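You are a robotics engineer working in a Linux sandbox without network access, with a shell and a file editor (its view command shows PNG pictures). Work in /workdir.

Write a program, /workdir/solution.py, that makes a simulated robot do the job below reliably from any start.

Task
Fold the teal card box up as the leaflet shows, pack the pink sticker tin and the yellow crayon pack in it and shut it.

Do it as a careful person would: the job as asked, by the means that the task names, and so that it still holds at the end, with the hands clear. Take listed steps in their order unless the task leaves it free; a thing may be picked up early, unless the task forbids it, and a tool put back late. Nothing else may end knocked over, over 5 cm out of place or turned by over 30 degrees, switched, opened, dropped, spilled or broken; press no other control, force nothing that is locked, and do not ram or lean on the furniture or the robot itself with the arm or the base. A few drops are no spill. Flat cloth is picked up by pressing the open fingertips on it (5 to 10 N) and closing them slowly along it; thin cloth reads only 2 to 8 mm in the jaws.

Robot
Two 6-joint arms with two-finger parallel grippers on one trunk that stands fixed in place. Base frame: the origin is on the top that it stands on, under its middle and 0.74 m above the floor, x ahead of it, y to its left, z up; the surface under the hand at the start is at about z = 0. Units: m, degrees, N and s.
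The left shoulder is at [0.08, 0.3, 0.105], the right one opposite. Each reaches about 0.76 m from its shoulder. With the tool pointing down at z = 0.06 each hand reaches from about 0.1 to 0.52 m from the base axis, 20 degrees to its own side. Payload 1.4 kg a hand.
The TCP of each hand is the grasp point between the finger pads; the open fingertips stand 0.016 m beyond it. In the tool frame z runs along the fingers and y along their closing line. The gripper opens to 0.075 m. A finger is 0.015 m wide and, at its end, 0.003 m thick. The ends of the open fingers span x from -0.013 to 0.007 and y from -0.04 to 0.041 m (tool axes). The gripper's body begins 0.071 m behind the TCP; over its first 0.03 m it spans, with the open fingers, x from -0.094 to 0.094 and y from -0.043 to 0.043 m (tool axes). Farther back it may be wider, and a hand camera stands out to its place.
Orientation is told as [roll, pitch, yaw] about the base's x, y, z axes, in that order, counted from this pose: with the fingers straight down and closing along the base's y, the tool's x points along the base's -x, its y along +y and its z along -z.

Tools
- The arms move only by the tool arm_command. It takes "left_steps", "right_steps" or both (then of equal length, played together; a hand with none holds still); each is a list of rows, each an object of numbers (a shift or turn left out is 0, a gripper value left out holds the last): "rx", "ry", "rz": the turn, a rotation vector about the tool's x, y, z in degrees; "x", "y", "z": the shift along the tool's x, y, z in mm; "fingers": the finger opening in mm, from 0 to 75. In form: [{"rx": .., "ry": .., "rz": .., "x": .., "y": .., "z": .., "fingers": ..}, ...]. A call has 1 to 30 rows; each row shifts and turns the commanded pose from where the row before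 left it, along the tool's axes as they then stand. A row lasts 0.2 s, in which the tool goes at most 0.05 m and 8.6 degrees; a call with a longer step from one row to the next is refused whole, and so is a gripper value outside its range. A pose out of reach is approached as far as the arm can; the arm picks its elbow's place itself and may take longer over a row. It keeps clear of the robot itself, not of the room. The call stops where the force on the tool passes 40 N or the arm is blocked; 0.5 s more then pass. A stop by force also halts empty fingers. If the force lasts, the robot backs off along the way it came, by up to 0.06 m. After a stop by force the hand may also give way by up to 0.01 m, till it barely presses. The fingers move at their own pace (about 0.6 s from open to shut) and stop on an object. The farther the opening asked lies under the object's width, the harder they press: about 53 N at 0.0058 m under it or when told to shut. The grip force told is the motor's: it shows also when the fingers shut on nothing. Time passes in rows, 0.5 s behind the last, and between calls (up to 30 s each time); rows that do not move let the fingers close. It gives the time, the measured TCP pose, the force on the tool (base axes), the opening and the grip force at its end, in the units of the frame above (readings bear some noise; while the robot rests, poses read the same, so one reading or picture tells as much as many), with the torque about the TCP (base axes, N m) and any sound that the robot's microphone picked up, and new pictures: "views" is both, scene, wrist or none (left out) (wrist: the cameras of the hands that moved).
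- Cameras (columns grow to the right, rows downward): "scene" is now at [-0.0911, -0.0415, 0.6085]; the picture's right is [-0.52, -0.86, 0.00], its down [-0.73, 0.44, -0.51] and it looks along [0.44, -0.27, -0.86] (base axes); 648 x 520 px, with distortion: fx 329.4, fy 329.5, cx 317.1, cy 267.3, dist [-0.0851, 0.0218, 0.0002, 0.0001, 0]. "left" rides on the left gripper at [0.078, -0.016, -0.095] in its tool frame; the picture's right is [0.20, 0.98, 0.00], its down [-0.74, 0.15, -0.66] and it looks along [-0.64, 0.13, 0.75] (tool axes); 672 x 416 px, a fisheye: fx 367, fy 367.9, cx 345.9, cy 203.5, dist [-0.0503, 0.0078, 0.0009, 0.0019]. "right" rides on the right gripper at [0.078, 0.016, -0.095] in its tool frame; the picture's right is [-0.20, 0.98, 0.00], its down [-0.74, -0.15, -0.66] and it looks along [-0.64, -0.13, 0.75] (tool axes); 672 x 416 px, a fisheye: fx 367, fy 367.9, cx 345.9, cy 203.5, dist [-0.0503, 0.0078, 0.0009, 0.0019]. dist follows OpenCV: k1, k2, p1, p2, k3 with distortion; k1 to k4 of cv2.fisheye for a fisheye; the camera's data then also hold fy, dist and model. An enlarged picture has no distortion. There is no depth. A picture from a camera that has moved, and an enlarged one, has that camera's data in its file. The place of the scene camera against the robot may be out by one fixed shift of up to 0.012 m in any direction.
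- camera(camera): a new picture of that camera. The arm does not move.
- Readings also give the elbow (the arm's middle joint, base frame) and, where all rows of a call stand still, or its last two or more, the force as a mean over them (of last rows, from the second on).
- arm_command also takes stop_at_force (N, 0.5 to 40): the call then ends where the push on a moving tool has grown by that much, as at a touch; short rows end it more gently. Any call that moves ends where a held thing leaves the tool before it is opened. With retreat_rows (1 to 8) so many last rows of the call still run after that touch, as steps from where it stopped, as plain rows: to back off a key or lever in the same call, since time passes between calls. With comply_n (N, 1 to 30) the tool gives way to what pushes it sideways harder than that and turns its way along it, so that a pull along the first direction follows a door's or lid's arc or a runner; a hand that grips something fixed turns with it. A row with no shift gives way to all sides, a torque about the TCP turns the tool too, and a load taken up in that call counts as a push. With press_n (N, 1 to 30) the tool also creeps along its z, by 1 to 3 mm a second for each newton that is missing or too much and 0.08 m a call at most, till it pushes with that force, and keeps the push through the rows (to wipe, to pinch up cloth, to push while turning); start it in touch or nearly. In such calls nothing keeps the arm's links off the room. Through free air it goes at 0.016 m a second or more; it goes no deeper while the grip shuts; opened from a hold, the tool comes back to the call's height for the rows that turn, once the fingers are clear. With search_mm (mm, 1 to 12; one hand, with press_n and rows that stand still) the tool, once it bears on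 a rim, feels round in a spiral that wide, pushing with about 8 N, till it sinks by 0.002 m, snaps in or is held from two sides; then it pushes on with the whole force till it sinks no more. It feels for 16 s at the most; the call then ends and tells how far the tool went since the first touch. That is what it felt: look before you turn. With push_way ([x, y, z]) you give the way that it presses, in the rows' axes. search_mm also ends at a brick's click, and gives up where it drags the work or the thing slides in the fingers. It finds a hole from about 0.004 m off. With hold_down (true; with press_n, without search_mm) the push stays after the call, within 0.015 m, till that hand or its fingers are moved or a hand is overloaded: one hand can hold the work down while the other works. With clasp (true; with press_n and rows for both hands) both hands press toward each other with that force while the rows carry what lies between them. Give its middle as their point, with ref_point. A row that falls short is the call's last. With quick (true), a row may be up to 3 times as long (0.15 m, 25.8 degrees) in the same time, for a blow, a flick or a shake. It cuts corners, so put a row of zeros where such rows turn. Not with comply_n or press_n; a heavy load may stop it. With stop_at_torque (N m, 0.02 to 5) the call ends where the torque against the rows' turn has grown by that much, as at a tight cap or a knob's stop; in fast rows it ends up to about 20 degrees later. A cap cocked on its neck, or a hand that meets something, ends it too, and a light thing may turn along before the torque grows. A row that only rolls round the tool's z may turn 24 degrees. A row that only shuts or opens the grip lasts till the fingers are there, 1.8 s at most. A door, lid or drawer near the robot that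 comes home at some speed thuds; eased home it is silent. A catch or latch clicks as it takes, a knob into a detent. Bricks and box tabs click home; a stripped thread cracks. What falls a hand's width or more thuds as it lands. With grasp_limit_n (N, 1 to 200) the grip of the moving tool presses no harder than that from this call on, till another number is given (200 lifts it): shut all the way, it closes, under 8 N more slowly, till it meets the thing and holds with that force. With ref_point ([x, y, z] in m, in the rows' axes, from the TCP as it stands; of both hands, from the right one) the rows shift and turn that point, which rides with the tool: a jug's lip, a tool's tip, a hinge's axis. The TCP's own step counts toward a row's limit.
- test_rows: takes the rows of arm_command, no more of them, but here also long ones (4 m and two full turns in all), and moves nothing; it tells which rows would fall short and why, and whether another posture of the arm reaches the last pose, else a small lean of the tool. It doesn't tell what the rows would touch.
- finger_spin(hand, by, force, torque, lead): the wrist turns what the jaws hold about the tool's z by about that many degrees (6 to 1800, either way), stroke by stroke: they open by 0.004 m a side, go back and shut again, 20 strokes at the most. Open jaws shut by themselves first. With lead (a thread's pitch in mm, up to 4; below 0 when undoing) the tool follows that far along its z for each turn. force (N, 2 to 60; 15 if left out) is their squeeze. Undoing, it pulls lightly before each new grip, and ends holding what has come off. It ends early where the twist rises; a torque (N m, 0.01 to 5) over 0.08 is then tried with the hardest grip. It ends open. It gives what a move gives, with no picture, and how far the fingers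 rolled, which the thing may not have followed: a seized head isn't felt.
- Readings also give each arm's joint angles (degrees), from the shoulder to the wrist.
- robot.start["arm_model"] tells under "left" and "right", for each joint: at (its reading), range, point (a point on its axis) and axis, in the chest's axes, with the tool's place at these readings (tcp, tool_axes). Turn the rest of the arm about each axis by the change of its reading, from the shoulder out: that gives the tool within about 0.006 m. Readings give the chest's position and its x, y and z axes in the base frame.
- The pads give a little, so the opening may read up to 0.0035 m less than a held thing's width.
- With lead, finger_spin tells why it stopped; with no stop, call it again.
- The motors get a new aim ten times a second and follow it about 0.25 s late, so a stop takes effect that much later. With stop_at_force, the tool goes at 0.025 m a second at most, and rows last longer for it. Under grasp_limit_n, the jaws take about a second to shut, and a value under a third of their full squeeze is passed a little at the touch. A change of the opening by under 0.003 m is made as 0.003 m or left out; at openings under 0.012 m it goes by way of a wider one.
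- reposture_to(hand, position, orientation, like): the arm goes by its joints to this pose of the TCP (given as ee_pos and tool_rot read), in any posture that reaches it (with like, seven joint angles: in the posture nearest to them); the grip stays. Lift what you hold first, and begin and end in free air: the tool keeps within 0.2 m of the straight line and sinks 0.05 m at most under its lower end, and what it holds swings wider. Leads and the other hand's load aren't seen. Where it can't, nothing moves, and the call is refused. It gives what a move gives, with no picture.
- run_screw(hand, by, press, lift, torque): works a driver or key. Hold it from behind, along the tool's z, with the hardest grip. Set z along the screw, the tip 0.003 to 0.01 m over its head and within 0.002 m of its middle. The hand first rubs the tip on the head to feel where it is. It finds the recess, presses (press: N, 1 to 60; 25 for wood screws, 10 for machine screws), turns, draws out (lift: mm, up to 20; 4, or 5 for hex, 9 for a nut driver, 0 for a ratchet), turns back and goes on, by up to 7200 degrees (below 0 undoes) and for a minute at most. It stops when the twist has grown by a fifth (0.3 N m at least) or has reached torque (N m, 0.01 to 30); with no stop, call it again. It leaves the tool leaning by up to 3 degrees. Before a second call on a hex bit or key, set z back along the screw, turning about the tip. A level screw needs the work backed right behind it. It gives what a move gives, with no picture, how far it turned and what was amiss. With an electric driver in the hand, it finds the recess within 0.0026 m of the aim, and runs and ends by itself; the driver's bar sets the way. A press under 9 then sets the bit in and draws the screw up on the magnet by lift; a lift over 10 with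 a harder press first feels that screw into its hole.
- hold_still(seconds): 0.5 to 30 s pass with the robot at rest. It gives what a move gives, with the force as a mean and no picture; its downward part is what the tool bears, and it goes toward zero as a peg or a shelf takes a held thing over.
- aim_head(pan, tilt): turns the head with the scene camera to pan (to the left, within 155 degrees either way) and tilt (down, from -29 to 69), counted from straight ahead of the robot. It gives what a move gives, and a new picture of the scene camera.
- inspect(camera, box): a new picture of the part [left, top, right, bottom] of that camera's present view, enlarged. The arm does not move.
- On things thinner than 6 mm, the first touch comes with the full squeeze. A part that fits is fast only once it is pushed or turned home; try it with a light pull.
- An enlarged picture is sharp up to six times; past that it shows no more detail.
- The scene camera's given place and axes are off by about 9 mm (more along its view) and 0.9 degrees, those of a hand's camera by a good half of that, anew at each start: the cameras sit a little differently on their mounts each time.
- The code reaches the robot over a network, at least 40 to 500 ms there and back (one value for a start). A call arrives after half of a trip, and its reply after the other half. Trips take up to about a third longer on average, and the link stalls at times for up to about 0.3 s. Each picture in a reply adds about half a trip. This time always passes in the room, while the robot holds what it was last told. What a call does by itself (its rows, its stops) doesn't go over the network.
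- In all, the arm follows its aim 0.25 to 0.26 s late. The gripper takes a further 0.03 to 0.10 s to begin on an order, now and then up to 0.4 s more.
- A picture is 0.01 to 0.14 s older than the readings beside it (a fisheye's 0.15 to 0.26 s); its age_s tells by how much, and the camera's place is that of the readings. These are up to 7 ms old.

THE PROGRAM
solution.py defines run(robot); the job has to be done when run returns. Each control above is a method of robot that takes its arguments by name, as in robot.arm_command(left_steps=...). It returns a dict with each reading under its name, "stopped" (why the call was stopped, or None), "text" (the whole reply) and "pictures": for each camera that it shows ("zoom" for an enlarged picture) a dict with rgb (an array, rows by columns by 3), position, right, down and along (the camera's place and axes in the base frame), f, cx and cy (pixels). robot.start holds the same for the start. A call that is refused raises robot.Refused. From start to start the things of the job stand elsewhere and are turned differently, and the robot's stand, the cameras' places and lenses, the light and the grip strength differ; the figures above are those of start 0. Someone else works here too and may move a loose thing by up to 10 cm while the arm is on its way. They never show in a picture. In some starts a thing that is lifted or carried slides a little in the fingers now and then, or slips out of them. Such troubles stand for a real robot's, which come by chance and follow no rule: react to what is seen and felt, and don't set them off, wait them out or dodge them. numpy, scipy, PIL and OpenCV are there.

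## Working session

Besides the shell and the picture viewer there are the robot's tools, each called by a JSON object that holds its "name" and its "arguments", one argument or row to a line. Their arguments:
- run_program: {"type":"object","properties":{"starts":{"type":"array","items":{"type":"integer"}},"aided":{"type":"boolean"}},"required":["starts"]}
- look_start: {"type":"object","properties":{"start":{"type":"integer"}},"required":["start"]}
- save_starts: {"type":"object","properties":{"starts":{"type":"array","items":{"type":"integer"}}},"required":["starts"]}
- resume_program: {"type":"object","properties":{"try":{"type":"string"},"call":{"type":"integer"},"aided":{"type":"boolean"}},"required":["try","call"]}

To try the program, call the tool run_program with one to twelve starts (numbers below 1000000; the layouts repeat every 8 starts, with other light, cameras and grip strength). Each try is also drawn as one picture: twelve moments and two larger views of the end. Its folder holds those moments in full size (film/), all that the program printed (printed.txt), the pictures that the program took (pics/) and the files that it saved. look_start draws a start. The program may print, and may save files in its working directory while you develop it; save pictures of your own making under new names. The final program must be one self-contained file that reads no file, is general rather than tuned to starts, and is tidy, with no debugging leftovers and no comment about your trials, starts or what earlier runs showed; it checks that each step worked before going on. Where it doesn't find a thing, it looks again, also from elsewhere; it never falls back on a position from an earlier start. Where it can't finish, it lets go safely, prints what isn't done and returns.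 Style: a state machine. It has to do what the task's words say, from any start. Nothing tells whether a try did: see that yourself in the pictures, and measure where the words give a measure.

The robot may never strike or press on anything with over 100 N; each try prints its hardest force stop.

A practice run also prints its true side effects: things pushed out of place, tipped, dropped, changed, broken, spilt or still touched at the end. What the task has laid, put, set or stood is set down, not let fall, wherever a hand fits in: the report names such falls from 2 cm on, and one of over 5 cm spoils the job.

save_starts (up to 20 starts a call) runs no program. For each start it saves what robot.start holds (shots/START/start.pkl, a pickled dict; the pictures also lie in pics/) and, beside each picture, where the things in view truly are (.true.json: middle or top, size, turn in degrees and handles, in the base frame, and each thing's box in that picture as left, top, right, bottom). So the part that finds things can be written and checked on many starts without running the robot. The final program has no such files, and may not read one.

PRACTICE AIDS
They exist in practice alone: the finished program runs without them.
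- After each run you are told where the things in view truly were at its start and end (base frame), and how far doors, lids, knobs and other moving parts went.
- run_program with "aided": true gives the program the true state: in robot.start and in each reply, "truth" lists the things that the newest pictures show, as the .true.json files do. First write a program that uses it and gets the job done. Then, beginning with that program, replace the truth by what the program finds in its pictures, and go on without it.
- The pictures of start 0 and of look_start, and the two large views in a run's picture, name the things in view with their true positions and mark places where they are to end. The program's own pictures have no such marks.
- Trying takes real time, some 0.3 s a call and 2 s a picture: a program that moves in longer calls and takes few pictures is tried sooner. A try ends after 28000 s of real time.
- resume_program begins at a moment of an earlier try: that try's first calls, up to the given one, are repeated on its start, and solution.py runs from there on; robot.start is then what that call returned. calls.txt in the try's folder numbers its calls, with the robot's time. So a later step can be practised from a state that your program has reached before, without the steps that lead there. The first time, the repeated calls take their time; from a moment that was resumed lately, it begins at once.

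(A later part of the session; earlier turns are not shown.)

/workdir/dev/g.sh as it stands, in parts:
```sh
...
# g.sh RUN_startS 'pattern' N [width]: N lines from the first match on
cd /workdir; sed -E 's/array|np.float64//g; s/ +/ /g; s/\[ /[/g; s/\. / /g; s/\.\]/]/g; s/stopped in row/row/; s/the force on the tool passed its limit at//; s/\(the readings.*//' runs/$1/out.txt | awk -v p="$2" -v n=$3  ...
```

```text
truly, parts that move: teal card box right lid wing turns from 90 (shut) to 0 (open) degrees: 0 at the start, 0 to 172 on the way, 97.3 at the end; teal card box lid flap turns from 90 (shut) to 0 (open) degrees: 0 at the start, 0 to 115 on the way, 86.4 at the end; teal card box lid turns from 90 (shut) to 0 (open) degrees: 0 at the start, -5.8 to 93.5 on the way, 93.5 at the end; teal card box right back ear turns from 90 (shut) to 0 (open) degrees: 0 at the start, -78.9 to 172 on the way, 90.1 at the end; teal card box left lid wing turns from 90 (shut) to 0 (open) degrees: 0 at the start, 0 to 172 on the way, 94.8 at the end; teal card box back wall turns from 90 (shut) to 0 (open) degrees: -0 at the start, -2.5 to 90.5 on the way, 88 at the end; teal card box inner wall turns from 90 (shut) to 0 (open) degrees: -0 at the start, -0 to 136.6 on the way, 89.6 at the end; teal card box wall top turns from 90 (shut) to 0 (open) degrees: -0 at the start, -0.7 to 93 on the way, 89.7 at the end
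fold_sides: right arm: stopped in row 9 (right hand): the force on the tool passed its limit at 40 N (the readings are from after the stop); the commanded pose is now the measured one
crease_lid_parts: left arm: stopped in row 6 (left hand): the force on the tool passed its limit at 43 N (the readings are from after the stop); the commanded pose is now the measured one
crease_lid_parts: left arm: stopped in row 7 (left hand): the force on the tool passed its limit at 43 N (the readings are from after the stop); the commanded pose is now the measured one
crease_lid_parts: left arm: stopped in row 7 (left hand): the force on the tool passed its limit at 44 N (the readings are from after the stop); the commanded pose is now the measured one
pack: the pink sticker tin is not in the hand
The box is folded, packed and shut.

start 63: the program ran to its end; ended at 3359 s after 988 calls; force stops 3, the hardest at 52 N; side effects: none; picture: runs/095_start63/film.png
truly, at the start (base frame, m): teal card box middle [0.261, -0.219, 0.002], turned 52.0 degrees; pink sticker tin middle [0.365, -0.549, 0.009], turned 10.0 degrees; teal card box inside top [0.26, -0.218, 0.003], turned 52.0 degrees; yellow crayon pack middle [0.508, -0.425, 0.008], turned 57.0 degrees; teal card box left front ear middle [0.273, -0.38, 0.002], turned to -0.0 degrees (shut 90.0, open 0.0); teal card box left side middle [0.188, -0.315, 0.002], turned to 0.0 degrees (shut 90.0, open 0.0); teal card box left back ear middle [0.103, -0.249, 0.002], turned to 0.0 degrees (shut 90.0, open 0.0); teal card box front wall middle [0.349, -0.287, 0.002], turned to -0.0 degrees (shut 90.0, open 0.0); card box leaflet middle [0.46, -0.025, 0.133], turned -54.0 degrees; teal card box wall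 top middle [0.375, -0.307, 0.002], turned to -0.0 degrees (shut 90.0, open 0.0); teal card box right lid wing middle [0.154, 0.002, 0.002], turned to 0.0 degrees (shut 90.0, open 0.0); teal card box inner wall middle [0.4, -0.326, 0.002], turned to -0.0 degrees (shut 90.0, open 0.0); teal card box right back ear middle [0.25, -0.058, 0.002], turned to 0.0 degrees (shut 90.0, open 0.0); teal card box back wall middle [0.174, -0.151, 0.002], turned to -0.0 degrees (shut 90.0, open 0.0); teal card box left lid wing middle [0.021, -0.171, 0.002], turned to 0.0 degrees (shut 90.0, open 0.0); teal card box right side middle [0.335, -0.124, 0.002], turned to -0.0 degrees (shut 90.0, open 0.0)
truly, at the end (base frame, m): teal card box middle [0.313, -0.297, 0.002], turned 17.0 degrees; pink sticker tin middle [0.365, -0.549, 0.009], turned 10.0 degrees; teal card box inside top [0.312, -0.295, 0.003], turned 17.0 degrees; yellow crayon pack middle [0.453, -0.609, 0.008], turned 56.0 degrees; teal card box left back ear middle [0.228, -0.242, 0.034], turned to 92.7 degrees (shut 90.0, open 0.0); teal card box lid middle [0.251, -0.09, 0.002], turned to 0.1 degrees (shut 90.0, open 0.0); teal card box left lid wing middle [0.145, -0.118, 0.002], turned to 0.3 degrees (shut 90.0, open 0.0); teal card box back wall middle [0.281, -0.191, 0.002], turned to -0.2 degrees (shut 90.0, open 0.0); teal card box right back ear middle [0.352, -0.205, 0.033], turned to 92.8 degrees (shut 90.0, open 0.0); teal card box lid flap middle [0.222, 0.007, 0.002], turned to 1.0 degrees (shut 90.0, open 0.0); teal card box right lid wing middle [0.355, -0.055, 0.002], turned to 0.4 degrees (shut 90.0, open 0.0); teal card box left side middle [0.222, -0.324, 0.031], turned to 83.0 degrees (shut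 90.0, open 0.0); teal card box right side middle [0.403, -0.27, 0.031], turned to 85.7 degrees (shut 90.0, open 0.0); teal card box left front ear middle [0.273, -0.395, 0.034], turned to 82.7 degrees (shut 90.0, open 0.0); card box leaflet middle [0.512, -0.012, 0.133], turned -57.0 degrees; teal card box inner wall middle [0.343, -0.4, 0.075], turned to 61.0 degrees (shut 90.0, open 0.0)
truly, parts that move: teal card box left front ear turns from 90 (shut) to 0 (open) degrees: -0 at the start, -26.2 to 151.9 on the way, 82.7 at the end; teal card box left side turns from 90 (shut) to 0 (open) degrees: 0 at the start, 0 to 148.5 on the way, 83 at the end; teal card box left back ear turns from 90 (shut) to 0 (open) degrees: 0 at the start, -26.3 to 172 on the way, 92.7 at the end; teal card box front wall turns from 90 (shut) to 0 (open) degrees: -0 at the start, -0.4 to 90.5 on the way, 48.8 at the end; teal card box wall top turns from 90 (shut) to 0 (open) degrees: -0 at the start, -3.2 to 31.4 on the way, 14 at the end; teal card box right lid wing turns from 90 (shut) to 0 (open) degrees: 0 at the start, 0 to 1.4 on the way, 0.4 at the end; teal card box inner wall turns from 90 (shut) to 0 (open) degrees: -0 at the start, -0 to 110 on the way, 61 at the end; teal card box right back ear turns from 90 (shut) to 0 (open) degrees: 0 at the start, -78.3 to 172 on the way, 92.8 at the end
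fold_sides: right arm: stopped in row 9 (right hand): the force on the tool passed its limit at 40 N (the readings are from after the stop); the commanded pose is now the measured one
fold_sides: right arm: stopped in row 9 (right hand): the force on the tool passed its limit at 40 N (the readings are from after the stop); the commanded pose is now the measured one
roll_inner_wall: right arm: stopped in row 12 (right hand): the force on the tool passed its limit at 52 N (the readings are from after the stop); the commanded pose is now the measured one
recover: the box is not made out
recover: the box is not made out
recover: the box is not made out
recover: the box is not made out
recover: the box is not made out
recover: the box is not made out
recover: the box is not made out
recover: the box is not made out
recover: the box is not made out
recover: the box is not made out
recover: the box is not made out
recover: the box is not made out
recover: the box is not made out
recover: the box is not made out
recover: the box is not made out
recover: the box is not made out
recover: the box is not made out
recover: the box is not made out
recover: the box is not made out
recover: the box is not made out
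recover: the box is not made out
recover: the box is not made out
recover: the box is not made out
recover: the box is not made out
recover: the box is not made out
recover: the box is not made out
recover: the box is not made out
recover: the box is not made out
recover: the box is not made out
recover: dev time limit
Not done: roll inner wall, crease lid parts, raise back wall, pack, shut

start 65: the program ran to its end; ended at 1829 s after 626 calls; force stops 0; side effects: none; picture: runs/095_start65/film.png
truly, at the start (base frame, m): teal card box middle [0.189, 0.108, 0.002], turned 38.0 degrees; pink sticker tin middle [0.04, -0.155, 0.009], turned -18.0 degrees; teal card box inside top [0.188, 0.11, 0.003], turned 38.0 degrees; yellow crayon pack middle [0.303, -0.127, 0.008], turned 34.0 degrees; card box leaflet middle [0.497, 0.256, 0.133], turned -96.0 degrees; teal card box right side middle [0.284, 0.183, 0.002], turned to -0.0 degrees (shut 90.0, open 0.0); teal card box right back ear middle [0.217, 0.267, 0.002], turned to 0.0 degrees (shut 90.0, open 0.0); teal card box right front ear middle [0.35, 0.098, 0.002], turned to -0.0 degrees (shut 90.0, open 0.0); teal card box right lid wing middle [0.139, 0.349, 0.002], turned to 0.0 degrees (shut 90.0, open 0.0); teal card box inner wall middle [0.297, -0.029, 0.002], turned to -0.0 degrees (shut 90.0, open 0.0); teal card box back wall middle [0.12, 0.195, 0.002], turned to -0.0 degrees (shut 90.0, open 0.0); teal card box front wall middle [0.257, 0.021, 0.002], turned to -0.0 degrees (shut 90.0, open 0.0); teal card box wall top middle [0.277, -0.004, 0.002], turned to -0.0 degrees (shut 90.0, open 0.0); teal card box left front ear middle [0.161, -0.051, 0.002], turned to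 -0.0 degrees (shut 90.0, open 0.0); teal card box lid middle [0.055, 0.278, 0.002], turned to -0.0 degrees (shut 90.0, open 0.0); teal card box left side middle [0.094, 0.034, 0.002], turned to 0.0 degrees (shut 90.0, open 0.0)
truly, at the end (base frame, m): teal card box middle [0.323, -0.137, 0.002], turned 8.0 degrees; pink sticker tin middle [0.018, -0.228, 0.009], turned -18.0 degrees; teal card box inside top [0.323, -0.135, 0.003], turned 8.0 degrees; yellow crayon pack middle [0.309, -0.34, 0.008], turned 34.0 degrees; teal card box wall top middle [0.335, -0.215, 0.06], turned to 90.9 degrees (shut 90.0, open 0.0); teal card box left front ear middle [0.274, -0.224, 0.03], turned to 89.6 degrees (shut 90.0, open 0.0); teal card box front wall middle [0.335, -0.218, 0.031], turned to 89.5 degrees (shut 90.0, open 0.0); teal card box inner wall middle [0.334, -0.211, 0.031], turned to 88.4 degrees (shut 90.0, open 0.0); teal card box right front ear middle [0.396, -0.206, 0.03], turned to 89.6 degrees (shut 90.0, open 0.0); card box leaflet middle [0.498, 0.255, 0.133], turned -96.0 degrees; teal card box left side middle [0.233, -0.15, 0.031], turned to 90.9 degrees (shut 90.0, open 0.0); teal card box lid flap middle [0.29, 0.086, 0.174], turned to 53.0 degrees (shut 90.0, open 0.0); teal card box right side middle [0.413, -0.124, 0.031], turned to 90.8 degrees (shut 90.0, open 0.0); teal card box lid middle [0.297, 0.041, 0.092], turned to 13.5 degrees (shut 90.0, open 0.0); teal card box left back ear middle [0.251, -0.069, 0.03], turned to 90.3 degrees (shut 90.0, open 0.0); teal card box right lid wing middle [0.383, 0.039, 0.11], turned to 94.7 degrees (shut 90.0, open 0.0)
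truly, parts that move: teal card box right side turns from 90 (shut) to 0 (open) degrees: -0 at the start, -0 to 161.3 on the way, 90.8 at the end; teal card box right back ear turns from 90 (shut) to 0 (open) degrees: 0 at the start, -78.4 to 172 on the way, 92.2 at the end; teal card box right front ear turns from 90 (shut) to 0 (open) degrees: -0 at the start, -78.5 to 156 on the way, 89.6 at the end; teal card box right lid wing turns from 90 (shut) to 0 (open) degrees: 0 at the start, 0 to 172 on the way, 94.7 at the end; teal card box inner wall turns from 90 (shut) to 0 (open) degrees: -0 at the start, -0 to 125.1 on the way, 88.4 at the end; teal card box back wall turns from 90 (shut) to 0 (open) degrees: -0 at the start, -1.8 to 68.7 on the way, 35.1 at the end; teal card box front wall turns from 90 (shut) to 0 (open) degrees: -0 at the start, -0.2 to 90.6 on the way, 89.5 at the end; teal card box wall top turns from 90 (shut) to 0 (open) degrees: -0 at the start, -0.6 to 92.8 on the way, 90.9 at the end
make_room: the pink sticker tin is not under the hand
pack: no hand can reach
pack: no hand can reach
pack: no hand can reach
pack: no hand can reach
pack: no hand can reach
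pack: no hand can reach
pack: no hand can reach
pack: no hand can reach
pack: no hand can reach
pack: no hand can reach
pack: the pink sticker tin has withstood 10 tries
Not done: pack, shut

start 71: the program ran to its end; ended at 1812 s after 827 calls; force stops 2, the hardest at 44 N; side effects: none; picture: runs/095_start71/film.png
truly, at the start (base frame, m): teal card box middle [0.261, -0.219, 0.002], turned 52.0 degrees; pink sticker tin middle [0.365, -0.549, 0.009], turned 10.0 degrees; teal card box inside top [0.26, -0.218, 0.003], turned 52.0 degrees; yellow crayon pack middle [0.508, -0.425, 0.008], turned 57.0 degrees; teal card box left front ear middle [0.273, -0.38, 0.002], turned to -0.0 degrees (shut 90.0, open 0.0); teal card box left side middle [0.188, -0.315, 0.002], turned to 0.0 degrees (shut 90.0, open 0.0); teal card box left back ear middle [0.103, -0.249, 0.002], turned to 0.0 degrees (shut 90.0, open 0.0); teal card box front wall middle [0.349, -0.287, 0.002], turned to -0.0 degrees (shut 90.0, open 0.0); card box leaflet middle [0.46, -0.025, 0.133], turned -54.0 degrees; teal card box wall top middle [0.375, -0.307, 0.002], turned to -0.0 degrees (shut 90.0, open 0.0); teal card box right lid wing middle [0.154, 0.002, 0.002], turned to 0.0 degrees (shut 90.0, open 0.0); teal card box inner wall middle [0.4, -0.326, 0.002], turned to -0.0 degrees (shut 90.0, open 0.0); teal card box right back ear middle [0.25, -0.058, 0.002], turned to 0.0 degrees (shut 90.0, open 0.0); teal card box back wall middle [0.174, -0.151, 0.002], turned to -0.0 degrees (shut 90.0, open 0.0); teal card box left lid wing middle [0.021, -0.171, 0.002], turned to 0.0 degrees (shut 90.0, open 0.0); teal card box right side middle [0.335, -0.124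, 0.002], turned to -0.0 degrees (shut 90.0, open 0.0)
truly, at the end (base frame, m): teal card box middle [0.288, -0.275, 0.002], turned 6.0 degrees; teal card box inside top [0.288, -0.273, 0.003], turned 6.0 degrees; teal card box wall top middle [0.296, -0.353, 0.06], turned to 78.8 degrees (shut 90.0, open 0.0); teal card box lid flap middle [0.296, -0.345, 0.036], turned to 88.0 degrees (shut 90.0, open 0.0); teal card box front wall middle [0.297, -0.356, 0.031], turned to 89.6 degrees (shut 90.0, open 0.0); teal card box inner wall middle [0.296, -0.349, 0.032], turned to 100.4 degrees (shut 90.0, open 0.0); teal card box left front ear middle [0.234, -0.359, 0.031], turned to 89.6 degrees (shut 90.0, open 0.0); teal card box right front ear middle [0.358, -0.346, 0.031], turned to 89.6 degrees (shut 90.0, open 0.0); teal card box lid middle [0.288, -0.268, 0.06], turned to 91.8 degrees (shut 90.0, open 0.0); teal card box left lid wing middle [0.201, -0.28, 0.038], turned to 88.1 degrees (shut 90.0, open 0.0); teal card box left side middle [0.197, -0.284, 0.031], turned to 89.2 degrees (shut 90.0, open 0.0); teal card box right lid wing middle [0.373, -0.263, 0.038], turned to 93.5 degrees (shut 90.0, open 0.0); teal card box right side middle [0.38, -0.265, 0.031], turned to 89.6 degrees (shut 90.0, open 0.0); teal card box left back ear middle [0.218, -0.203, 0.031], turned to 89.7 degrees (shut 90.0, open 0.0); teal card box back wall middle [0.28, -0.193, 0.031], turned to 87.8 degrees (shut 90.0, open 0.0); teal card box right back ear middle [0.342, -0.19, 0.031], turned to 89.5 degrees (shut 90.0, open 0.0)
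truly, parts that move: teal card box left front ear turns from 90 (shut) to 0 (open) degrees: -0 at the start, -78.4 to 156.4 on the way, 89.6 at the end; teal card box left side turns from 90 (shut) to 0 (open) degrees: 0 at the start, 0 to 161.4 on the way, 89.2 at the end; teal card box left back ear turns from 90 (shut) to 0 (open) degrees: 0 at the start, -78.4 to 172 on the way, 89.7 at the end; teal card box front wall turns from 90 (shut) to 0 (open) degrees: -0 at the start, -0.6 to 90.5 on the way, 89.6 at the end; teal card box wall top turns from 90 (shut) to 0 (open) degrees: -0 at the start, -0.6 to 82.1 on the way, 78.8 at the end; teal card box right lid wing turns from 90 (shut) to 0 (open) degrees: 0 at the start, 0 to 172 on the way, 93.5 at the end; teal card box inner wall turns from 90 (shut) to 0 (open) degrees: -0 at the start, -0 to 130.5 on the way, 100.4 at the end; teal card box right back ear turns from 90 (shut) to 0 (open) degrees: 0 at the start, -77.8 to 172 on the way, 89.5 at the end
fold_sides: right arm: stopped in row 7 (right hand): the force on the tool passed its limit at 44 N (the readings are from after the stop); the commanded pose is now the measured one
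fold_sides: right arm: stopped in row 7 (right hand): the force on the tool passed its limit at 44 N (the readings are from after the stop); the commanded pose is now the measured one
roll_inner_wall: right arm: row 1 (row 1: the arm can't take that pose from this posture; short by 0.0 m and 4.0 degrees)
The box is folded, packed and shut.

start 79: the program ran to its end; ended at 1918 s after 853 calls; force stops 2, the hardest at 42 N; side effects: none; picture: runs/095_start79/film.png
truly, at the start (base frame, m): teal card box middle [0.261, -0.219, 0.002], turned 52.0 degrees; pink sticker tin middle [0.365, -0.549, 0.009], turned 10.0 degrees; teal card box inside top [0.26, -0.218, 0.003], turned 52.0 degrees; yellow crayon pack middle [0.508, -0.425, 0.008], turned 57.0 degrees; teal card box left front ear middle [0.273, -0.38, 0.002], turned to -0.0 degrees (shut 90.0, open 0.0); teal card box left side middle [0.188, -0.315, 0.002], turned to 0.0 degrees (shut 90.0, open 0.0); teal card box left back ear middle [0.103, -0.249, 0.002], turned to 0.0 degrees (shut 90.0, open 0.0); teal card box front wall middle [0.349, -0.287, 0.002], turned to -0.0 degrees (shut 90.0, open 0.0); card box leaflet middle [0.46, -0.025, 0.133], turned -54.0 degrees; teal card box wall top middle [0.375, -0.307, 0.002], turned to -0.0 degrees (shut 90.0, open 0.0); teal card box right lid wing middle [0.154, 0.002, 0.002], turned to 0.0 degrees (shut 90.0, open 0.0); teal card box inner wall middle [0.4, -0.326, 0.002], turned to -0.0 degrees (shut 90.0, open 0.0); teal card box right back ear middle [0.25, -0.058, 0.002], turned to 0.0 degrees (shut 90.0, open 0.0); teal card box back wall middle [0.174, -0.151, 0.002], turned to -0.0 degrees (shut 90.0, open 0.0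); teal card box left lid wing middle [0.021, -0.171, 0.002], turned to 0.0 degrees (shut 90.0, open 0.0); teal card box right side middle [0.335, -0.124, 0.002], turned to -0.0 degrees (shut 90.0, open 0.0)
truly, at the end (base frame, m): teal card box middle [0.315, -0.229, 0.002], turned 15.0 degrees; teal card box inside top [0.314, -0.227, 0.003], turned 15.0 degrees; teal card box wall top middle [0.335, -0.305, 0.06], turned to 90.6 degrees (shut 90.0, open 0.0); teal card box front wall middle [0.336, -0.308, 0.031], turned to 89.5 degrees (shut 90.0, open 0.0); teal card box lid flap middle [0.333, -0.297, 0.033], turned to 87.1 degrees (shut 90.0, open 0.0); teal card box inner wall middle [0.334, -0.301, 0.031], turned to 88.7 degrees (shut 90.0, open 0.0); teal card box lid middle [0.313, -0.222, 0.059], turned to 92.7 degrees (shut 90.0, open 0.0); teal card box left lid wing middle [0.232, -0.247, 0.036], turned to 95.1 degrees (shut 90.0, open 0.0); teal card box left side middle [0.226, -0.253, 0.031], turned to 89.4 degrees (shut 90.0, open 0.0); teal card box right lid wing middle [0.396, -0.203, 0.036], turned to 93.8 degrees (shut 90.0, open 0.0); teal card box right side middle [0.403, -0.205, 0.031], turned to 90.2 degrees (shut 90.0, open 0.0); teal card box left back ear middle [0.234, -0.169, 0.031], turned to 89.5 degrees (shut 90.0, open 0.0); teal card box back wall middle [0.293, -0.149, 0.031], turned to 87.9 degrees (shut 90.0, open 0.0); teal card box right back ear middle [0.354, -0.137, 0.03], turned to 89.6 degrees (shut 90.0, open 0.0); card box leaflet middle [0.462, -0.022, 0.133], turned -53.0 degrees
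truly, parts that move: teal card box left front ear turns from 90 (shut) to 0 (open) degrees: -0 at the start, -34.3 to 150 on the way, 89.6 at the end; teal card box left side turns from 90 (shut) to 0 (open) degrees: 0 at the start, 0 to 151 on the way, 89.4 at the end; teal card box left back ear turns from 90 (shut) to 0 (open) degrees: 0 at the start, -34.5 to 172 on the way, 89.5 at the end; teal card box front wall turns from 90 (shut) to 0 (open) degrees: -0 at the start, -1.1 to 90.5 on the way, 89.5 at the end; teal card box wall top turns from 90 (shut) to 0 (open) degrees: -0 at the start, -2.5 to 97.1 on the way, 90.6 at the end; teal card box right lid wing turns from 90 (shut) to 0 (open) degrees: 0 at the start, 0 to 172 on the way, 93.8 at the end; teal card box inner wall turns from 90 (shut) to 0 (open) degrees: -0 at the start, -0 to 110.6 on the way, 88.7 at the end; teal card box right back ear turns from 90 (shut) to 0 (open) degrees: 0 at the start, -78.5 to 172 on the way, 89.6 at the end
fold_sides: right arm: stopped in row 9 (right hand): the force on the tool passed its limit at 40 N (the readings are from after the stop); the commanded pose is now the measured one
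crease_lid_parts: right arm: stopped in row 7 (right hand): the force on the tool passed its limit at 42 N (the readings are from after the stop); the commanded pose is now the measured one
The box is folded, packed and shut.

start 67: the program ran to its end; ended at 1598 s after 685 calls; force stops 2, the hardest at 45 N; side effects: none; picture: runs/095_start67/film.png
truly, at the start (base frame, m): teal card box middle [0.19, 0.111, 0.002], turned -8.0 degrees; pink sticker tin middle [0.059, -0.168, 0.009], turned 31.0 degrees; teal card box inside top [0.19, 0.113, 0.003], turned -8.0 degrees; yellow crayon pack middle [0.21, -0.225, 0.008], turned 27.0 degrees; card box leaflet middle [0.52, 0.224, 0.133], turned -87.0 degrees; teal card box right lid wing middle [0.329, 0.313, 0.002], turned to 0.0 degrees (shut 90.0, open 0.0); teal card box right back ear middle [0.324, 0.201, 0.002], turned to 0.0 degrees (shut 90.0, open 0.0); teal card box lid middle [0.221, 0.325, 0.002], turned to 0.0 degrees (shut 90.0, open 0.0); teal card box back wall middle [0.206, 0.221, 0.002], turned to -0.0 degrees (shut 90.0, open 0.0); teal card box lid flap middle [0.235, 0.425, 0.002], turned to 0.0 degrees (shut 90.0, open 0.0); teal card box right side middle [0.309, 0.094, 0.002], turned to -0.0 degrees (shut 90.0, open 0.0); teal card box left lid wing middle [0.113, 0.344, 0.002], turned to 0.0 degrees (shut 90.0, open 0.0); teal card box right front ear middle [0.294, -0.012, 0.002], turned to -0.0 degrees (shut 90.0, open 0.0); teal card box left back ear middle [0.086, 0.235, 0.002], turned to 0.0 degrees (shut 90.0, open 0.0); teal card box inner wall middle [0.165, -0.062, 0.002], turned to -0.0 degrees (shut 90.0, open 0.0); teal card box wall top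 middle [0.17, -0.03, 0.002], turned to -0.0 degrees (shut 90.0, open 0.0)
truly, at the end (base frame, m): teal card box middle [0.236, -0.088, 0.002], turned -10.0 degrees; yellow crayon pack middle [0.2, -0.076, 0.011], turned 80.0 degrees; teal card box wall top middle [0.222, -0.165, 0.06], turned to 84.1 degrees (shut 90.0, open 0.0); teal card box front wall middle [0.222, -0.168, 0.031], turned to 89.5 degrees (shut 90.0, open 0.0); teal card box inner wall middle [0.223, -0.161, 0.032], turned to 95.2 degrees (shut 90.0, open 0.0); teal card box lid flap middle [0.224, -0.157, 0.035], turned to 87.8 degrees (shut 90.0, open 0.0); card box leaflet middle [0.521, 0.224, 0.133], turned -88.0 degrees; teal card box left front ear middle [0.161, -0.154, 0.031], turned to 89.6 degrees (shut 90.0, open 0.0); teal card box right lid wing middle [0.323, -0.1, 0.037], turned to 89.7 degrees (shut 90.0, open 0.0); teal card box right side middle [0.326, -0.104, 0.031], turned to 89.7 degrees (shut 90.0, open 0.0); teal card box lid middle [0.237, -0.081, 0.06], turned to 92.0 degrees (shut 90.0, open 0.0); teal card box left lid wing middle [0.153, -0.069, 0.037], turned to 94.9 degrees (shut 90.0, open 0.0); teal card box left side middle [0.146, -0.072, 0.031], turned to 89.3 degrees (shut 90.0, open 0.0); teal card box right back ear middle [0.311, -0.022, 0.031], turned to 89.6 degrees (shut 90.0, open 0.0); teal card box back wall middle [0.251, -0.007, 0.031], turned to 87.8 degrees (shut 90.0, open 0.0); teal card box left back ear middle [0.188, 0.0, 0.031], turned to 89.5 degrees (shut 90.0, open 0.0)
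truly, parts that move: teal card box right lid wing turns from 90 (shut) to 0 (open) degrees: 0 at the start, 0 to 172 on the way, 89.7 at the end; teal card box right back ear turns from 90 (shut) to 0 (open) degrees: 0 at the start, -58.1 to 171 on the way, 89.6 at the end; teal card box lid turns from 90 (shut) to 0 (open) degrees: 0 at the start, -3 to 92 on the way, 92 at the end; teal card box back wall turns from 90 (shut) to 0 (open) degrees: -0 at the start, -3.5 to 90.5 on the way, 87.8 at the end; teal card box lid flap turns from 90 (shut) to 0 (open) degrees: 0 at the start, 0 to 104.2 on the way, 87.8 at the end; teal card box right side turns from 90 (shut) to 0 (open) degrees: -0 at the start, -0 to 157.2 on the way, 89.7 at the end; teal card box left lid wing turns from 90 (shut) to 0 (open) degrees: 0 at the start, 0 to 172 on the way, 94.9 at the end; teal card box right front ear turns from 90 (shut) to 0 (open) degrees: -0 at the start, -66 to 158.6 on the way, 89.6 at the end
crease_lid_parts: left arm: stopped in row 8 (left hand): the force on the tool passed its limit at 41 N (the readings are from after the stop); the commanded pose is now the measured one
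crease_lid_parts: left arm: stopped in row 7 (left hand): the force on the tool passed its limit at 45 N (the readings are from after the stop); the commanded pose is now the measured one
The box is folded, packed and shut.
```

```bash
cd /workdir; cat dev/g.sh; head -30 runs/095_start65/out.txt | sed -E 's/array|np.float64//g; s/ +/ /g' | cut -c1-170 | sed -n 5,30p; echo; grep -n "SLIDE\|HITCH\|item\|locate" runs/095_start57/out.txt | sed -E 's/array|np.float64//g; s/ +/ /g' | cut -c1-170 | head -24
```

```text
#!/bin/bash
# g.sh RUN_startS 'pattern' N [width]: N lines from the first match on
cd /workdir; sed -E 's/array|np.float64//g; s/ +/ /g; s/\[ /[/g; s/\. / /g; s/\.\]/]/g; s/stopped in row/row/; s/the force on the tool passed its limit at//; s/\(the readings.*//' runs/$1/out.txt | awk -v p="$2" -v n=$3 '$0~p&&!f{f=1} f&&n-->0' | cut -c1-${4:-200}
 ready at [189. 108. 38.] err [12.1 -0.9 -0.3] | | STATE 40 2m
 locate pink sticker tin (([ 51.6, -155.4, 161.3]), (0.9)) [0.04, -0.155, 0.009] -18.0
 locate yellow crayon pack (([ 315.1, -128.1, 33.9]), (0.4)) [0.303, -0.127, 0.008] 34.0
SLIDE yellow crayon pack [ 315.1 -128.1 33.9] [ 0. -210. 0.] 11.6 2.1
-- Slide yellow crayon pack 14.7 right call 43
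 item (([ 311.3, -130.9, 33.4]), (11.997189972781786)) [ 315.1 -128.1 33.9] [0.303, -0.127, 0.008] 34.0
 look 353 0.99 at [189. 108. 38.] err [12.1 -1. -0.3] | | STATE 53 2m
 locate pink sticker tin (([ 51.6, -155.4, 161.4]), (1.0)) [0.04, -0.155, 0.009] -18.0
 locate yellow crayon pack (([ 321.1, -341.4, 33.6]), (0.7)) [0.309, -0.34, 0.008] 34.0
SLIDE pink sticker tin [ 51.6 -155.4 161.4] [150. -90. 0.] 48.0 6.6
-- Slide pink sticker tin 7.8 left call 55
 item (([ 27.8, -261. , 162.4]), (18.552410121816237)) [ 51.6 -155.4 161.4] [0.018, -0.228, 0.009] -18.0
HITCH make_room the pink sticker tin is not under the hand
 look 352 0.99 at [189. 108. 38.] err [12.1 -1.1 -0.3] | | STATE 63 2m
 locate pink sticker tin (([ 30.9, -229.1, 161.5]), (0.7)) [0.018, -0.228, 0.009] -18.0
 locate yellow crayon pack (([ 321.1, -341.4, 33.5]), (0.7)) [0.309, -0.34, 0.008] 34.0
MOVE None 0.5
MOVE None 4.9
-- LiftEdge right side 20.0 left (0, 0, 1) call 65
 pinch l tip [-1.5 30.1 0.6] lag [-1.6 -2.4 0. ] F [ 4.3 1. 21.1] gap 61.6 box 192 111 38 0 
 roll l tip [-1. 26.2 19.6] lag [-1.1 7.9 0.3] F [ 2.1 -6.9 21.1] gap 49.6 box 194 115 38 0 rs=11
 look 342 0.98 at [186. 110. 37.] err [11.9 -0.9 -0.3] | rs=11 | STATE 77 3m
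-- LiftEdge right side 19.1 left (-15, 0, 1) call 77
 pinch l tip [-15.1 30.2 0.5] lag [-0.1 -2.4 -0.1] F [ 1.3 1.1 19.7] gap 59.2 box 189 113 37 0 
 roll l tip [-16.6 25.6 18. ] lag [-1.7 7.1 0.2] F [ 1.2 -7. 24.6] gap 53.4 box 189 116 36 0 rs=51
 look 340 0.98 at [182. 113. 35.] err [12.2 -1.4 -0.3] | rs=22 | STATE 89 3m

6: locate pink sticker tin (([ 51.1, -155.5, 161.3]), (0.8)) [0.04, -0.155, 0.009] -18.0
7: locate yellow crayon pack (([ 314.8, -127.8, 34.4]), (0.6)) [0.303, -0.127, 0.008] 34.0
8:SLIDE yellow crayon pack [ 314.8 -127.8 34.4] [ 0. -210. 0.] 11.6 2.2
10: item (([ 311.4, -130.3, 33.4]), (12.033950044827336)) [ 314.8 -127.8 34.4] [0.303, -0.127, 0.008] 34.0
12: locate pink sticker tin (([ 51.1, -155.5, 161.3]), (0.8)) [0.04, -0.155, 0.009] -18.0
13: locate yellow crayon pack (([ 319.8, -341.6, 33. ]), (0.7)) [0.309, -0.34, 0.008] 34.0
14:SLIDE pink sticker tin [ 51.1 -155.5 161.3] [150. -90. 0.] 48.0 6.6
16: item (([ 51.8, -180. , 159.4]), (4.452174544973744)) [ 51.1 -155.5 161.3] [0.04, -0.155, 0.009] -18.0
17:HITCH make_room the pink sticker tin has been moved
19: locate pink sticker tin (([ 51.1, -155.5, 161.3]), (0.8)) [0.04, -0.155, 0.009] -18.0
20: locate yellow crayon pack (([ 319.6, -341.7, 33.1]), (0.8)) [0.309, -0.34, 0.008] 34.0
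21:SLIDE pink sticker tin [ 51.1 -155.5 161.3] [150. -90. 0.] 48.0 6.6
23: item (([ 51.7, -180.5, 159.5]), (4.601690850169329)) [ 51.1 -155.5 161.3] [0.04, -0.155, 0.009] -18.0
24:HITCH make_room the pink sticker tin has been moved
26: locate pink sticker tin (([ 51.1, -155.5, 161.3]), (0.8)) [0.04, -0.155, 0.009] -18.0
27: locate yellow crayon pack (([ 319.8, -341.7, 32.9]), (0.7)) [0.309, -0.34, 0.008] 34.0
28:SLIDE pink sticker tin [ 51.1 -155.5 161.3] [150. -90. 0.] 48.0 6.6
30: item (([ 51.5, -179.4, 159.4]), (4.37996776603047)) [ 51.1 -155.5 161.3] [0.04, -0.155, 0.009] -18.0
31:HITCH make_room the pink sticker tin has been moved
33: locate pink sticker tin (([ 51.1, -155.5, 161.3]), (0.8)) [0.04, -0.155, 0.009] -18.0
34: locate yellow crayon pack (([ 319.7, -341.6, 33.1]), (0.7)) [0.309, -0.34, 0.008] 34.0
35:SLIDE pink sticker tin [ 51.1 -155.5 161.3] [150. -90. 0.] 48.0 6.6
37: item (([ 57.6, -164.5, 162.9]), (8.387358128845923)) [ 51.1 -155.5 161.3] [0.04, -0.155, 0.009] -18.0
39: locate pink sticker tin (([ 201.8, -260.5, 161.2]), (1.1)) [0.192, -0.26, 0.009] -19.0
```

```bash
cd /workdir && sed -n 150,389p src/a_geom.py
```

```text
def joint_room(joints):
    return np.minimum(joints - JOINT_RANGE[:, 0], JOINT_RANGE[:, 1] - joints).min(-1)


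# Balls that cover the robot, the radius last: x, y from the pad, z for a finger; x, y, z for the left hand; along and inward for a link.
FINGER_BALLS = np.array([[0, 2, 11, 5], [-2, 3, 2, 7], [-6, 4, -9, 9], [-18, 5, -14, 8], [-6, 8, -27, 12], [-30, 8, -30, 12],
                         [-8, 13, -48, 15], [-35, 13, -50, 15], [-60, 13, -54, 13]], float)
HAND_BALLS = np.array([[x, y, -78, 17] for x in (-80, -44, -8) for y in (-30, 0, 30)]
                      + [[-44, 0, -105, 32], [-44, 0, -135, 32], [15, -5, -95, 12], [48, -10, -100, 12], [85, -17, -104, 22]], float)
LINK_BALLS = [np.array([[0, 0, 42], [55, 0, 42], [110, 0, 38], [165, 0, 38], [215, 0, 40], [264, 0, 48]], float),
              np.array([[40, -45, 40], [95, -40, 36], [150, -30, 34], [200, -18, 34], [252, 0, 38]], float),
              np.array([[37, -25, 36], [74, 0, 36], [74, -45, 34]], float)]
FINGER_COUNT = 2 * len(FINGER_BALLS)
HAND_COUNT = FINGER_COUNT + len(HAND_BALLS)
BALL_RADII = np.concatenate([FINGER_BALLS[:, 3], FINGER_BALLS[:, 3], HAND_BALLS[:, 3], *(link[:, 2] for link in LINK_BALLS)])


def hand_balls(poses, gap, camera_side):
    finger = FINGER_BALLS[:, :3] + [0, gap / 2, 0]
    local = np.vstack([finger, finger * [1, -1, 1], HAND_BALLS[:, :3] * np.where(HAND_BALLS[:, :1] > 0, [1, camera_side, 1], 1)])
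    return local @ poses[..., :3, :3].swapaxes(-1, -2) + poses[..., None, :3, 3]


def balls(hand, joints, gap):
    """Centres of the balls that cover an arm, for a stack of joint angles."""
    pose, links = chain(hand, joints)
    return np.concatenate([hand_balls(pose, gap, 1 if hand == "left" else -1)]
                          + [link[:, :1] + cover[:, :2] @ link[:, 1:] for link, cover in zip(links, LINK_BALLS)], 1)


def fingertip(frame, flip, offset=0.0):
    """Tool pose with the fingers along the frame's -z, closing along its y, their middle offset along y from its origin."""
    return frame @ shift(0, offset, TIP) @ spin("z", 0 if flip > 0 else 180) @ DOWN


# ---------------------------------------------------------------- the box

# Each panel has a frame on its crease: x along the crease, y out over the panel, z off its inner face.
# name: (parent, crease middle x, y, direction, outline)
def mirrored(half):
    return half + [(-x, y) for x, y in half[::-1]]


def ear(way):
    return [(way * x, y) for x, y in [(-25.6, 0), (-25.6, 60.4), (17.5, 60.4), (27.7, 40.5), (27.7, 0)]]


def wing(way):
    return [(way * x, y) for x, y in [(-71, 0), (-68.9, 9.5), (-61.9, 19.6), (-50.6, 29.7), (-34.8, 39.8), (-15.4, 49.4),
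                                      (49.9, 49.4), (69.4, 0)]]


SIDE = mirrored([(79.5, 0), (79.5, 58.2)])
PANELS = {
    "base": (None, 0, 0, 0, mirrored([(91.5, -81.5), (91.5, 81.5)])),
    "right side": ("base", 91.5, 0, -90, SIDE),
    "left side": ("base", -91.5, 0, 90, SIDE),
    "right front ear": ("right side", 77.9, 28.7, -90, ear(-1)),
    "right back ear": ("right side", -77.9, 28.7, 90, ear(1)),
    "left front ear": ("left side", -77.9, 28.7, 90, ear(1)),
    "left back ear": ("left side", 77.9, 28.7, -90, ear(-1)),
    "front wall": ("base", 0, -81.4, 180, mirrored([(93.3, 0), (93.3, 58)])),
    "wall top": ("front wall", 0, 58, 0, mirrored([(88.7, 0), (88.7, 6.8)])),
    "inner wall": ("wall top", 0, 6.8, 0, mirrored([(88.8, 0), (86, 56.5), (68, 56.5), (66.4, 59.5), (34.6, 59.5), (32.6, 56.5)])),
    "back wall": ("base", 0, 81.6, 0, mirrored([(92, 0), (92, 58.2)])),
    "lid": ("back wall", 0, 58.2, 0, mirrored([(87.9, 0), (87.9, 153.2)])),
    "right lid wing": ("lid", 87.9, 77, -90, wing(-1)),
    "left lid wing": ("lid", -87.9, 77, 90, wing(1)),
    "lid flap": ("lid", 0, 153.2, 0, mirrored([(82.5, 0), (70.8, 49.6)])),
}
SIDES = ("right side", "left side")
EARS = ("right back ear", "left back ear", "right front ear", "left front ear")
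FRONT = ("front wall", "wall top", "inner wall")
HINGES = ("back wall", "lid")
LID_PARTS = ("right lid wing", "left lid wing", "lid flap")
LID_SWING = [dict(zip(HINGES, angles)) for angles in ((0, 0), (20, 20), (37, 16), (45, 35), (51, 54), (70, 45), (88, 37), (88, 58), (88, 76), (89, 91))]
CARD = 3.0
HOME = np.eye(4)
CREASE = {name: shift(x, y) @ spin("z", way) for name, (_, x, y, way, _) in PANELS.items()}
OUTLINE = {name: np.array(panel[4], float) for name, panel in PANELS.items()}
EDGE = {name: outline[:, 1].max() for name, outline in OUTLINE.items()} | {"inner wall": 56.5}


class Box:
    """Where the box lies and how far each crease is folded."""

    def __init__(self, place, folds=None):
        self.place = place
        self.folds = dict.fromkeys(PANELS, 0.0) | (folds or {})

    def changed(self, place=None, folds=None):
        return Box(self.place if place is None else place, self.folds | (folds or {}))

    def frames(self):
        frames = {None: self.place @ shift(z=CARD / 2)}
        for name, panel in PANELS.items():
            frames[name] = frames[panel[0]] @ CREASE[name] @ spin("x", self.folds[name])
        del frames[None]
        return frames

    def crease(self, name):
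        """The panel's frame as it would be with its own crease flat."""
        return self.frames()[name] @ spin("x", -self.folds[name])

    def standing(self):
        return [wall for wall in SIDES if 65 < self.folds[wall] < 110]

    def edge_height(self, name):
        return carry(self.frames()[name], [0, EDGE[name], -CARD / 2])[2]

    def corners(self):
        return {name: carry(frame, np.c_[OUTLINE[name], np.zeros(len(OUTLINE[name]))]) for name, frame in self.frames().items()}

    def blocks(self, skip=(), flat_too=False):
        """The panels that stand up from the table, as (frame, half sizes)."""
        out, corners = [], self.corners()
        for name, frame in self.frames().items():
            if name not in skip and (flat_too or corners[name][:, 2].max() > 6):
                low, high = OUTLINE[name].min(0), OUTLINE[name].max(0)
                out.append((frame @ shift(*(low + high) / 2), np.r_[(high - low) / 2, CARD / 2]))
        return out


# ---------------------------------------------------------------- keeping clear

MAST_ROOM, MAST_LEAN = 48.0, 0.1
FOOT_PLATE = np.array([48.0, 112.0, 48.0])
IS_LINK = np.arange(len(BALL_RADII)) >= HAND_COUNT
GUARDED_RADII = BALL_RADII + np.r_[np.zeros(HAND_COUNT), 0, 0, 0, 0, 0, 10, 0, 0, 0, 0, 0, 0, 4, 18]
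ARM_ROOM = (GUARDED_RADII[:, None] + GUARDED_RADII + np.where(IS_LINK[:, None] | IS_LINK, 24.0, 10.0)).astype(np.float32)


def squares_apart(these, those):
    return np.maximum(dot(these, these)[..., None] + dot(those, those)[..., None, :] - 2 * these @ those.swapaxes(-1, -2), 0)


def arms_apart(mine, theirs):
    """Least distance between each of a stack of one arm's covers and one cover of the other arm."""
    return (np.sqrt(squares_apart(mine, theirs)) - ARM_ROOM).min((1, 2, 3))


class Room:
    """What an arm keeps clear of: blocks (frame, half sizes), the table, the robot's body and the other arm.

    barred: (hand, joint angles) that an arm has failed to get to.
    """

    def __init__(self, blocks, offsets, other=None, barred=()):
        self.blocks, self.offsets, self.other, self.barred = blocks, offsets, other, barred
        self.frames = np.array([inverse(frame)[:3] for frame, _ in blocks], np.float32).reshape(-1, 3, 4).transpose(1, 2, 0)
        self.halves = np.array([half for _, half in blocks], np.float32).reshape(-1, 3).T

    def including(self, blocks, other=None):
        return Room(self.blocks + blocks, self.offsets, other, self.barred)

    def reluctance(self, hand, joints):
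        """A cost for each list of joint angles that comes near barred ones."""
        return sum(np.maximum(10 - np.abs(joints - barred).max(-1).min(-1) / 4, 0) for whose, barred in self.barred if whose == hand)

    def distances(self, points):
        """From each point to each block."""
        flat = points.reshape(-1, 3).astype(np.float32)
        outside = [np.abs(flat @ row[:3] + row[3]) - half for row, half in zip(self.frames, self.halves)]
        distances = np.sqrt(sum(np.maximum(part, 0) ** 2 for part in outside)) + np.minimum(functools.reduce(np.maximum, outside), 0)
        return distances.reshape(*points.shape[:-1], len(self.blocks))

    def distance(self, points):
        return self.distances(points).min(-1, initial=np.inf)

    def covers(self, hand, joints, gap):
        """For each row of joint angles, the arm's balls as they lie and as the robot, which guards itself, reads them."""
        joints = np.atleast_2d(joints)
        return np.stack([balls(hand, joints, gap), balls(hand, joints - self.offsets[hand], gap)], 1)

    def joint_room(self, hand, joints):
        return np.minimum(joint_room(joints) + 1, joint_room(joints - self.offsets[hand]))

    def clearances(self, hand, joints, gap, touching=False):
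        """For each row of joint angles, the least distance from each thing; with touching, the fingers may meet the table."""
        covers = self.covers(hand, joints, gap)
        true, read = covers[:, 0], covers[:, 1]
        height = true[..., 2] + np.where(np.arange(len(BALL_RADII)) < FINGER_COUNT, 100.0 * touching, 0.0)
        body, grip = np.hypot(read[..., 0] + MAST_LEAN * read[..., 2], read[..., 1]) - MAST_ROOM, read[:, :HAND_COUNT]
        own = np.sqrt(squares_apart(read[:, HAND_COUNT:HAND_COUNT + 5], grip).min(1)) - 66
        feet = [np.linalg.norm(np.maximum(np.abs(grip - foot) - FOOT_PLATE, 0), axis=-1) for foot in FOOT.values()]
        body[:, :HAND_COUNT] = np.min([body[:, :HAND_COUNT], own, *feet], 0)
        return np.column_stack([(np.dstack([self.distances(true), height, body]) - BALL_RADII[:, None]).min(1), 4 * self.joint_room(hand, joints)]
                               + ([] if self.other is None else [arms_apart(covers, self.other)]))

    def clearance(self, hand, joints, gap, touching=False):
        return self.clearances(hand, joints, gap, touching).min(1)


def joint_line(a, b, step=2.5):
    return np.linspace(a, b, int(np.abs((b - a) * [1.3, 1.3, 1, 0.7, 0.7, 0.5]).max() / step) + 2)


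def find_way(room, hand, start, goal, gap, want):
    """Joint angles that lead from start to goal clear of the room, or None."""
    ends = np.array([start, goal])
    at_ends = np.minimum(room.clearances(hand, ends, gap) - 1.5, want)

    def free(a, b):
        line = joint_line(a, b)
        away = np.abs(line[:, None] - ends).max(-1)[..., None]
        return ((room.clearances(hand, line, gap) >= np.minimum(want, (at_ends + 0.6 * np.maximum(away - 2, 0)).min(1))).all()
                and np.abs(joints_for(hand, pose_at(hand, line)) - line).max() < 1)

    def shortened(way):
        out, i = [way[0]], 0
        while i < len(way) - 1:
            i = next((j for j in range(len(way) - 1, i + 1, -1) if free(way[i], way[j])), i + 1)
            out.append(way[i])
        return out

    if free(start, goal):
        return [start, goal]
    for rise in (40, 80, 140):
        lifted = np.clip(joints_for(hand, shift(z=rise) @ pose_at(hand, ends)), JOINT_RANGE[:, 0] + 7, JOINT_RANGE[:, 1] - 7)
        way = [start, *lifted, goal]
        if all(free(a, b) for a, b in zip(way, way[1:])):
            return shortened(way)
    sides = np.array([shift(*way) for way in itertools.product((-45, 0, 45), (-45, 0, 45), (0, 45))])
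    trees = [[[end]] + [[end, near] for near in joints_for(hand, sides @ pose_at(hand, end)) if free(end, near)] for end in ends]
    low = np.maximum(ends.min(0) - [35, 45, 45, 60, 50, 40], JOINT_RANGE[:, 0] + 4)
    high = np.minimum(ends.max(0) + [35, 15, 30, 30, 50, 40], JOINT_RANGE[:, 1] - 4)
    for turn in range(1200):
        mine, theirs = trees[turn % 2], trees[1 - turn % 2]
        target = CHANCE.uniform(low, high)
        branch = min(mine, key=lambda way: np.linalg.norm(way[-1] - target))
        target = branch[-1] + unit(target - branch[-1]) * CHANCE.uniform(8, 45)
        if free(branch[-1], target):
            mine.append(branch + [target])
            nearest = min(theirs, key=lambda way: np.linalg.norm(way[-1] - target))
            if free(target, nearest[-1]):
                way = mine[-1] + nearest[::-1]
                return shortened(way if turn % 2 == 0 else way[::-1])
    return None
```

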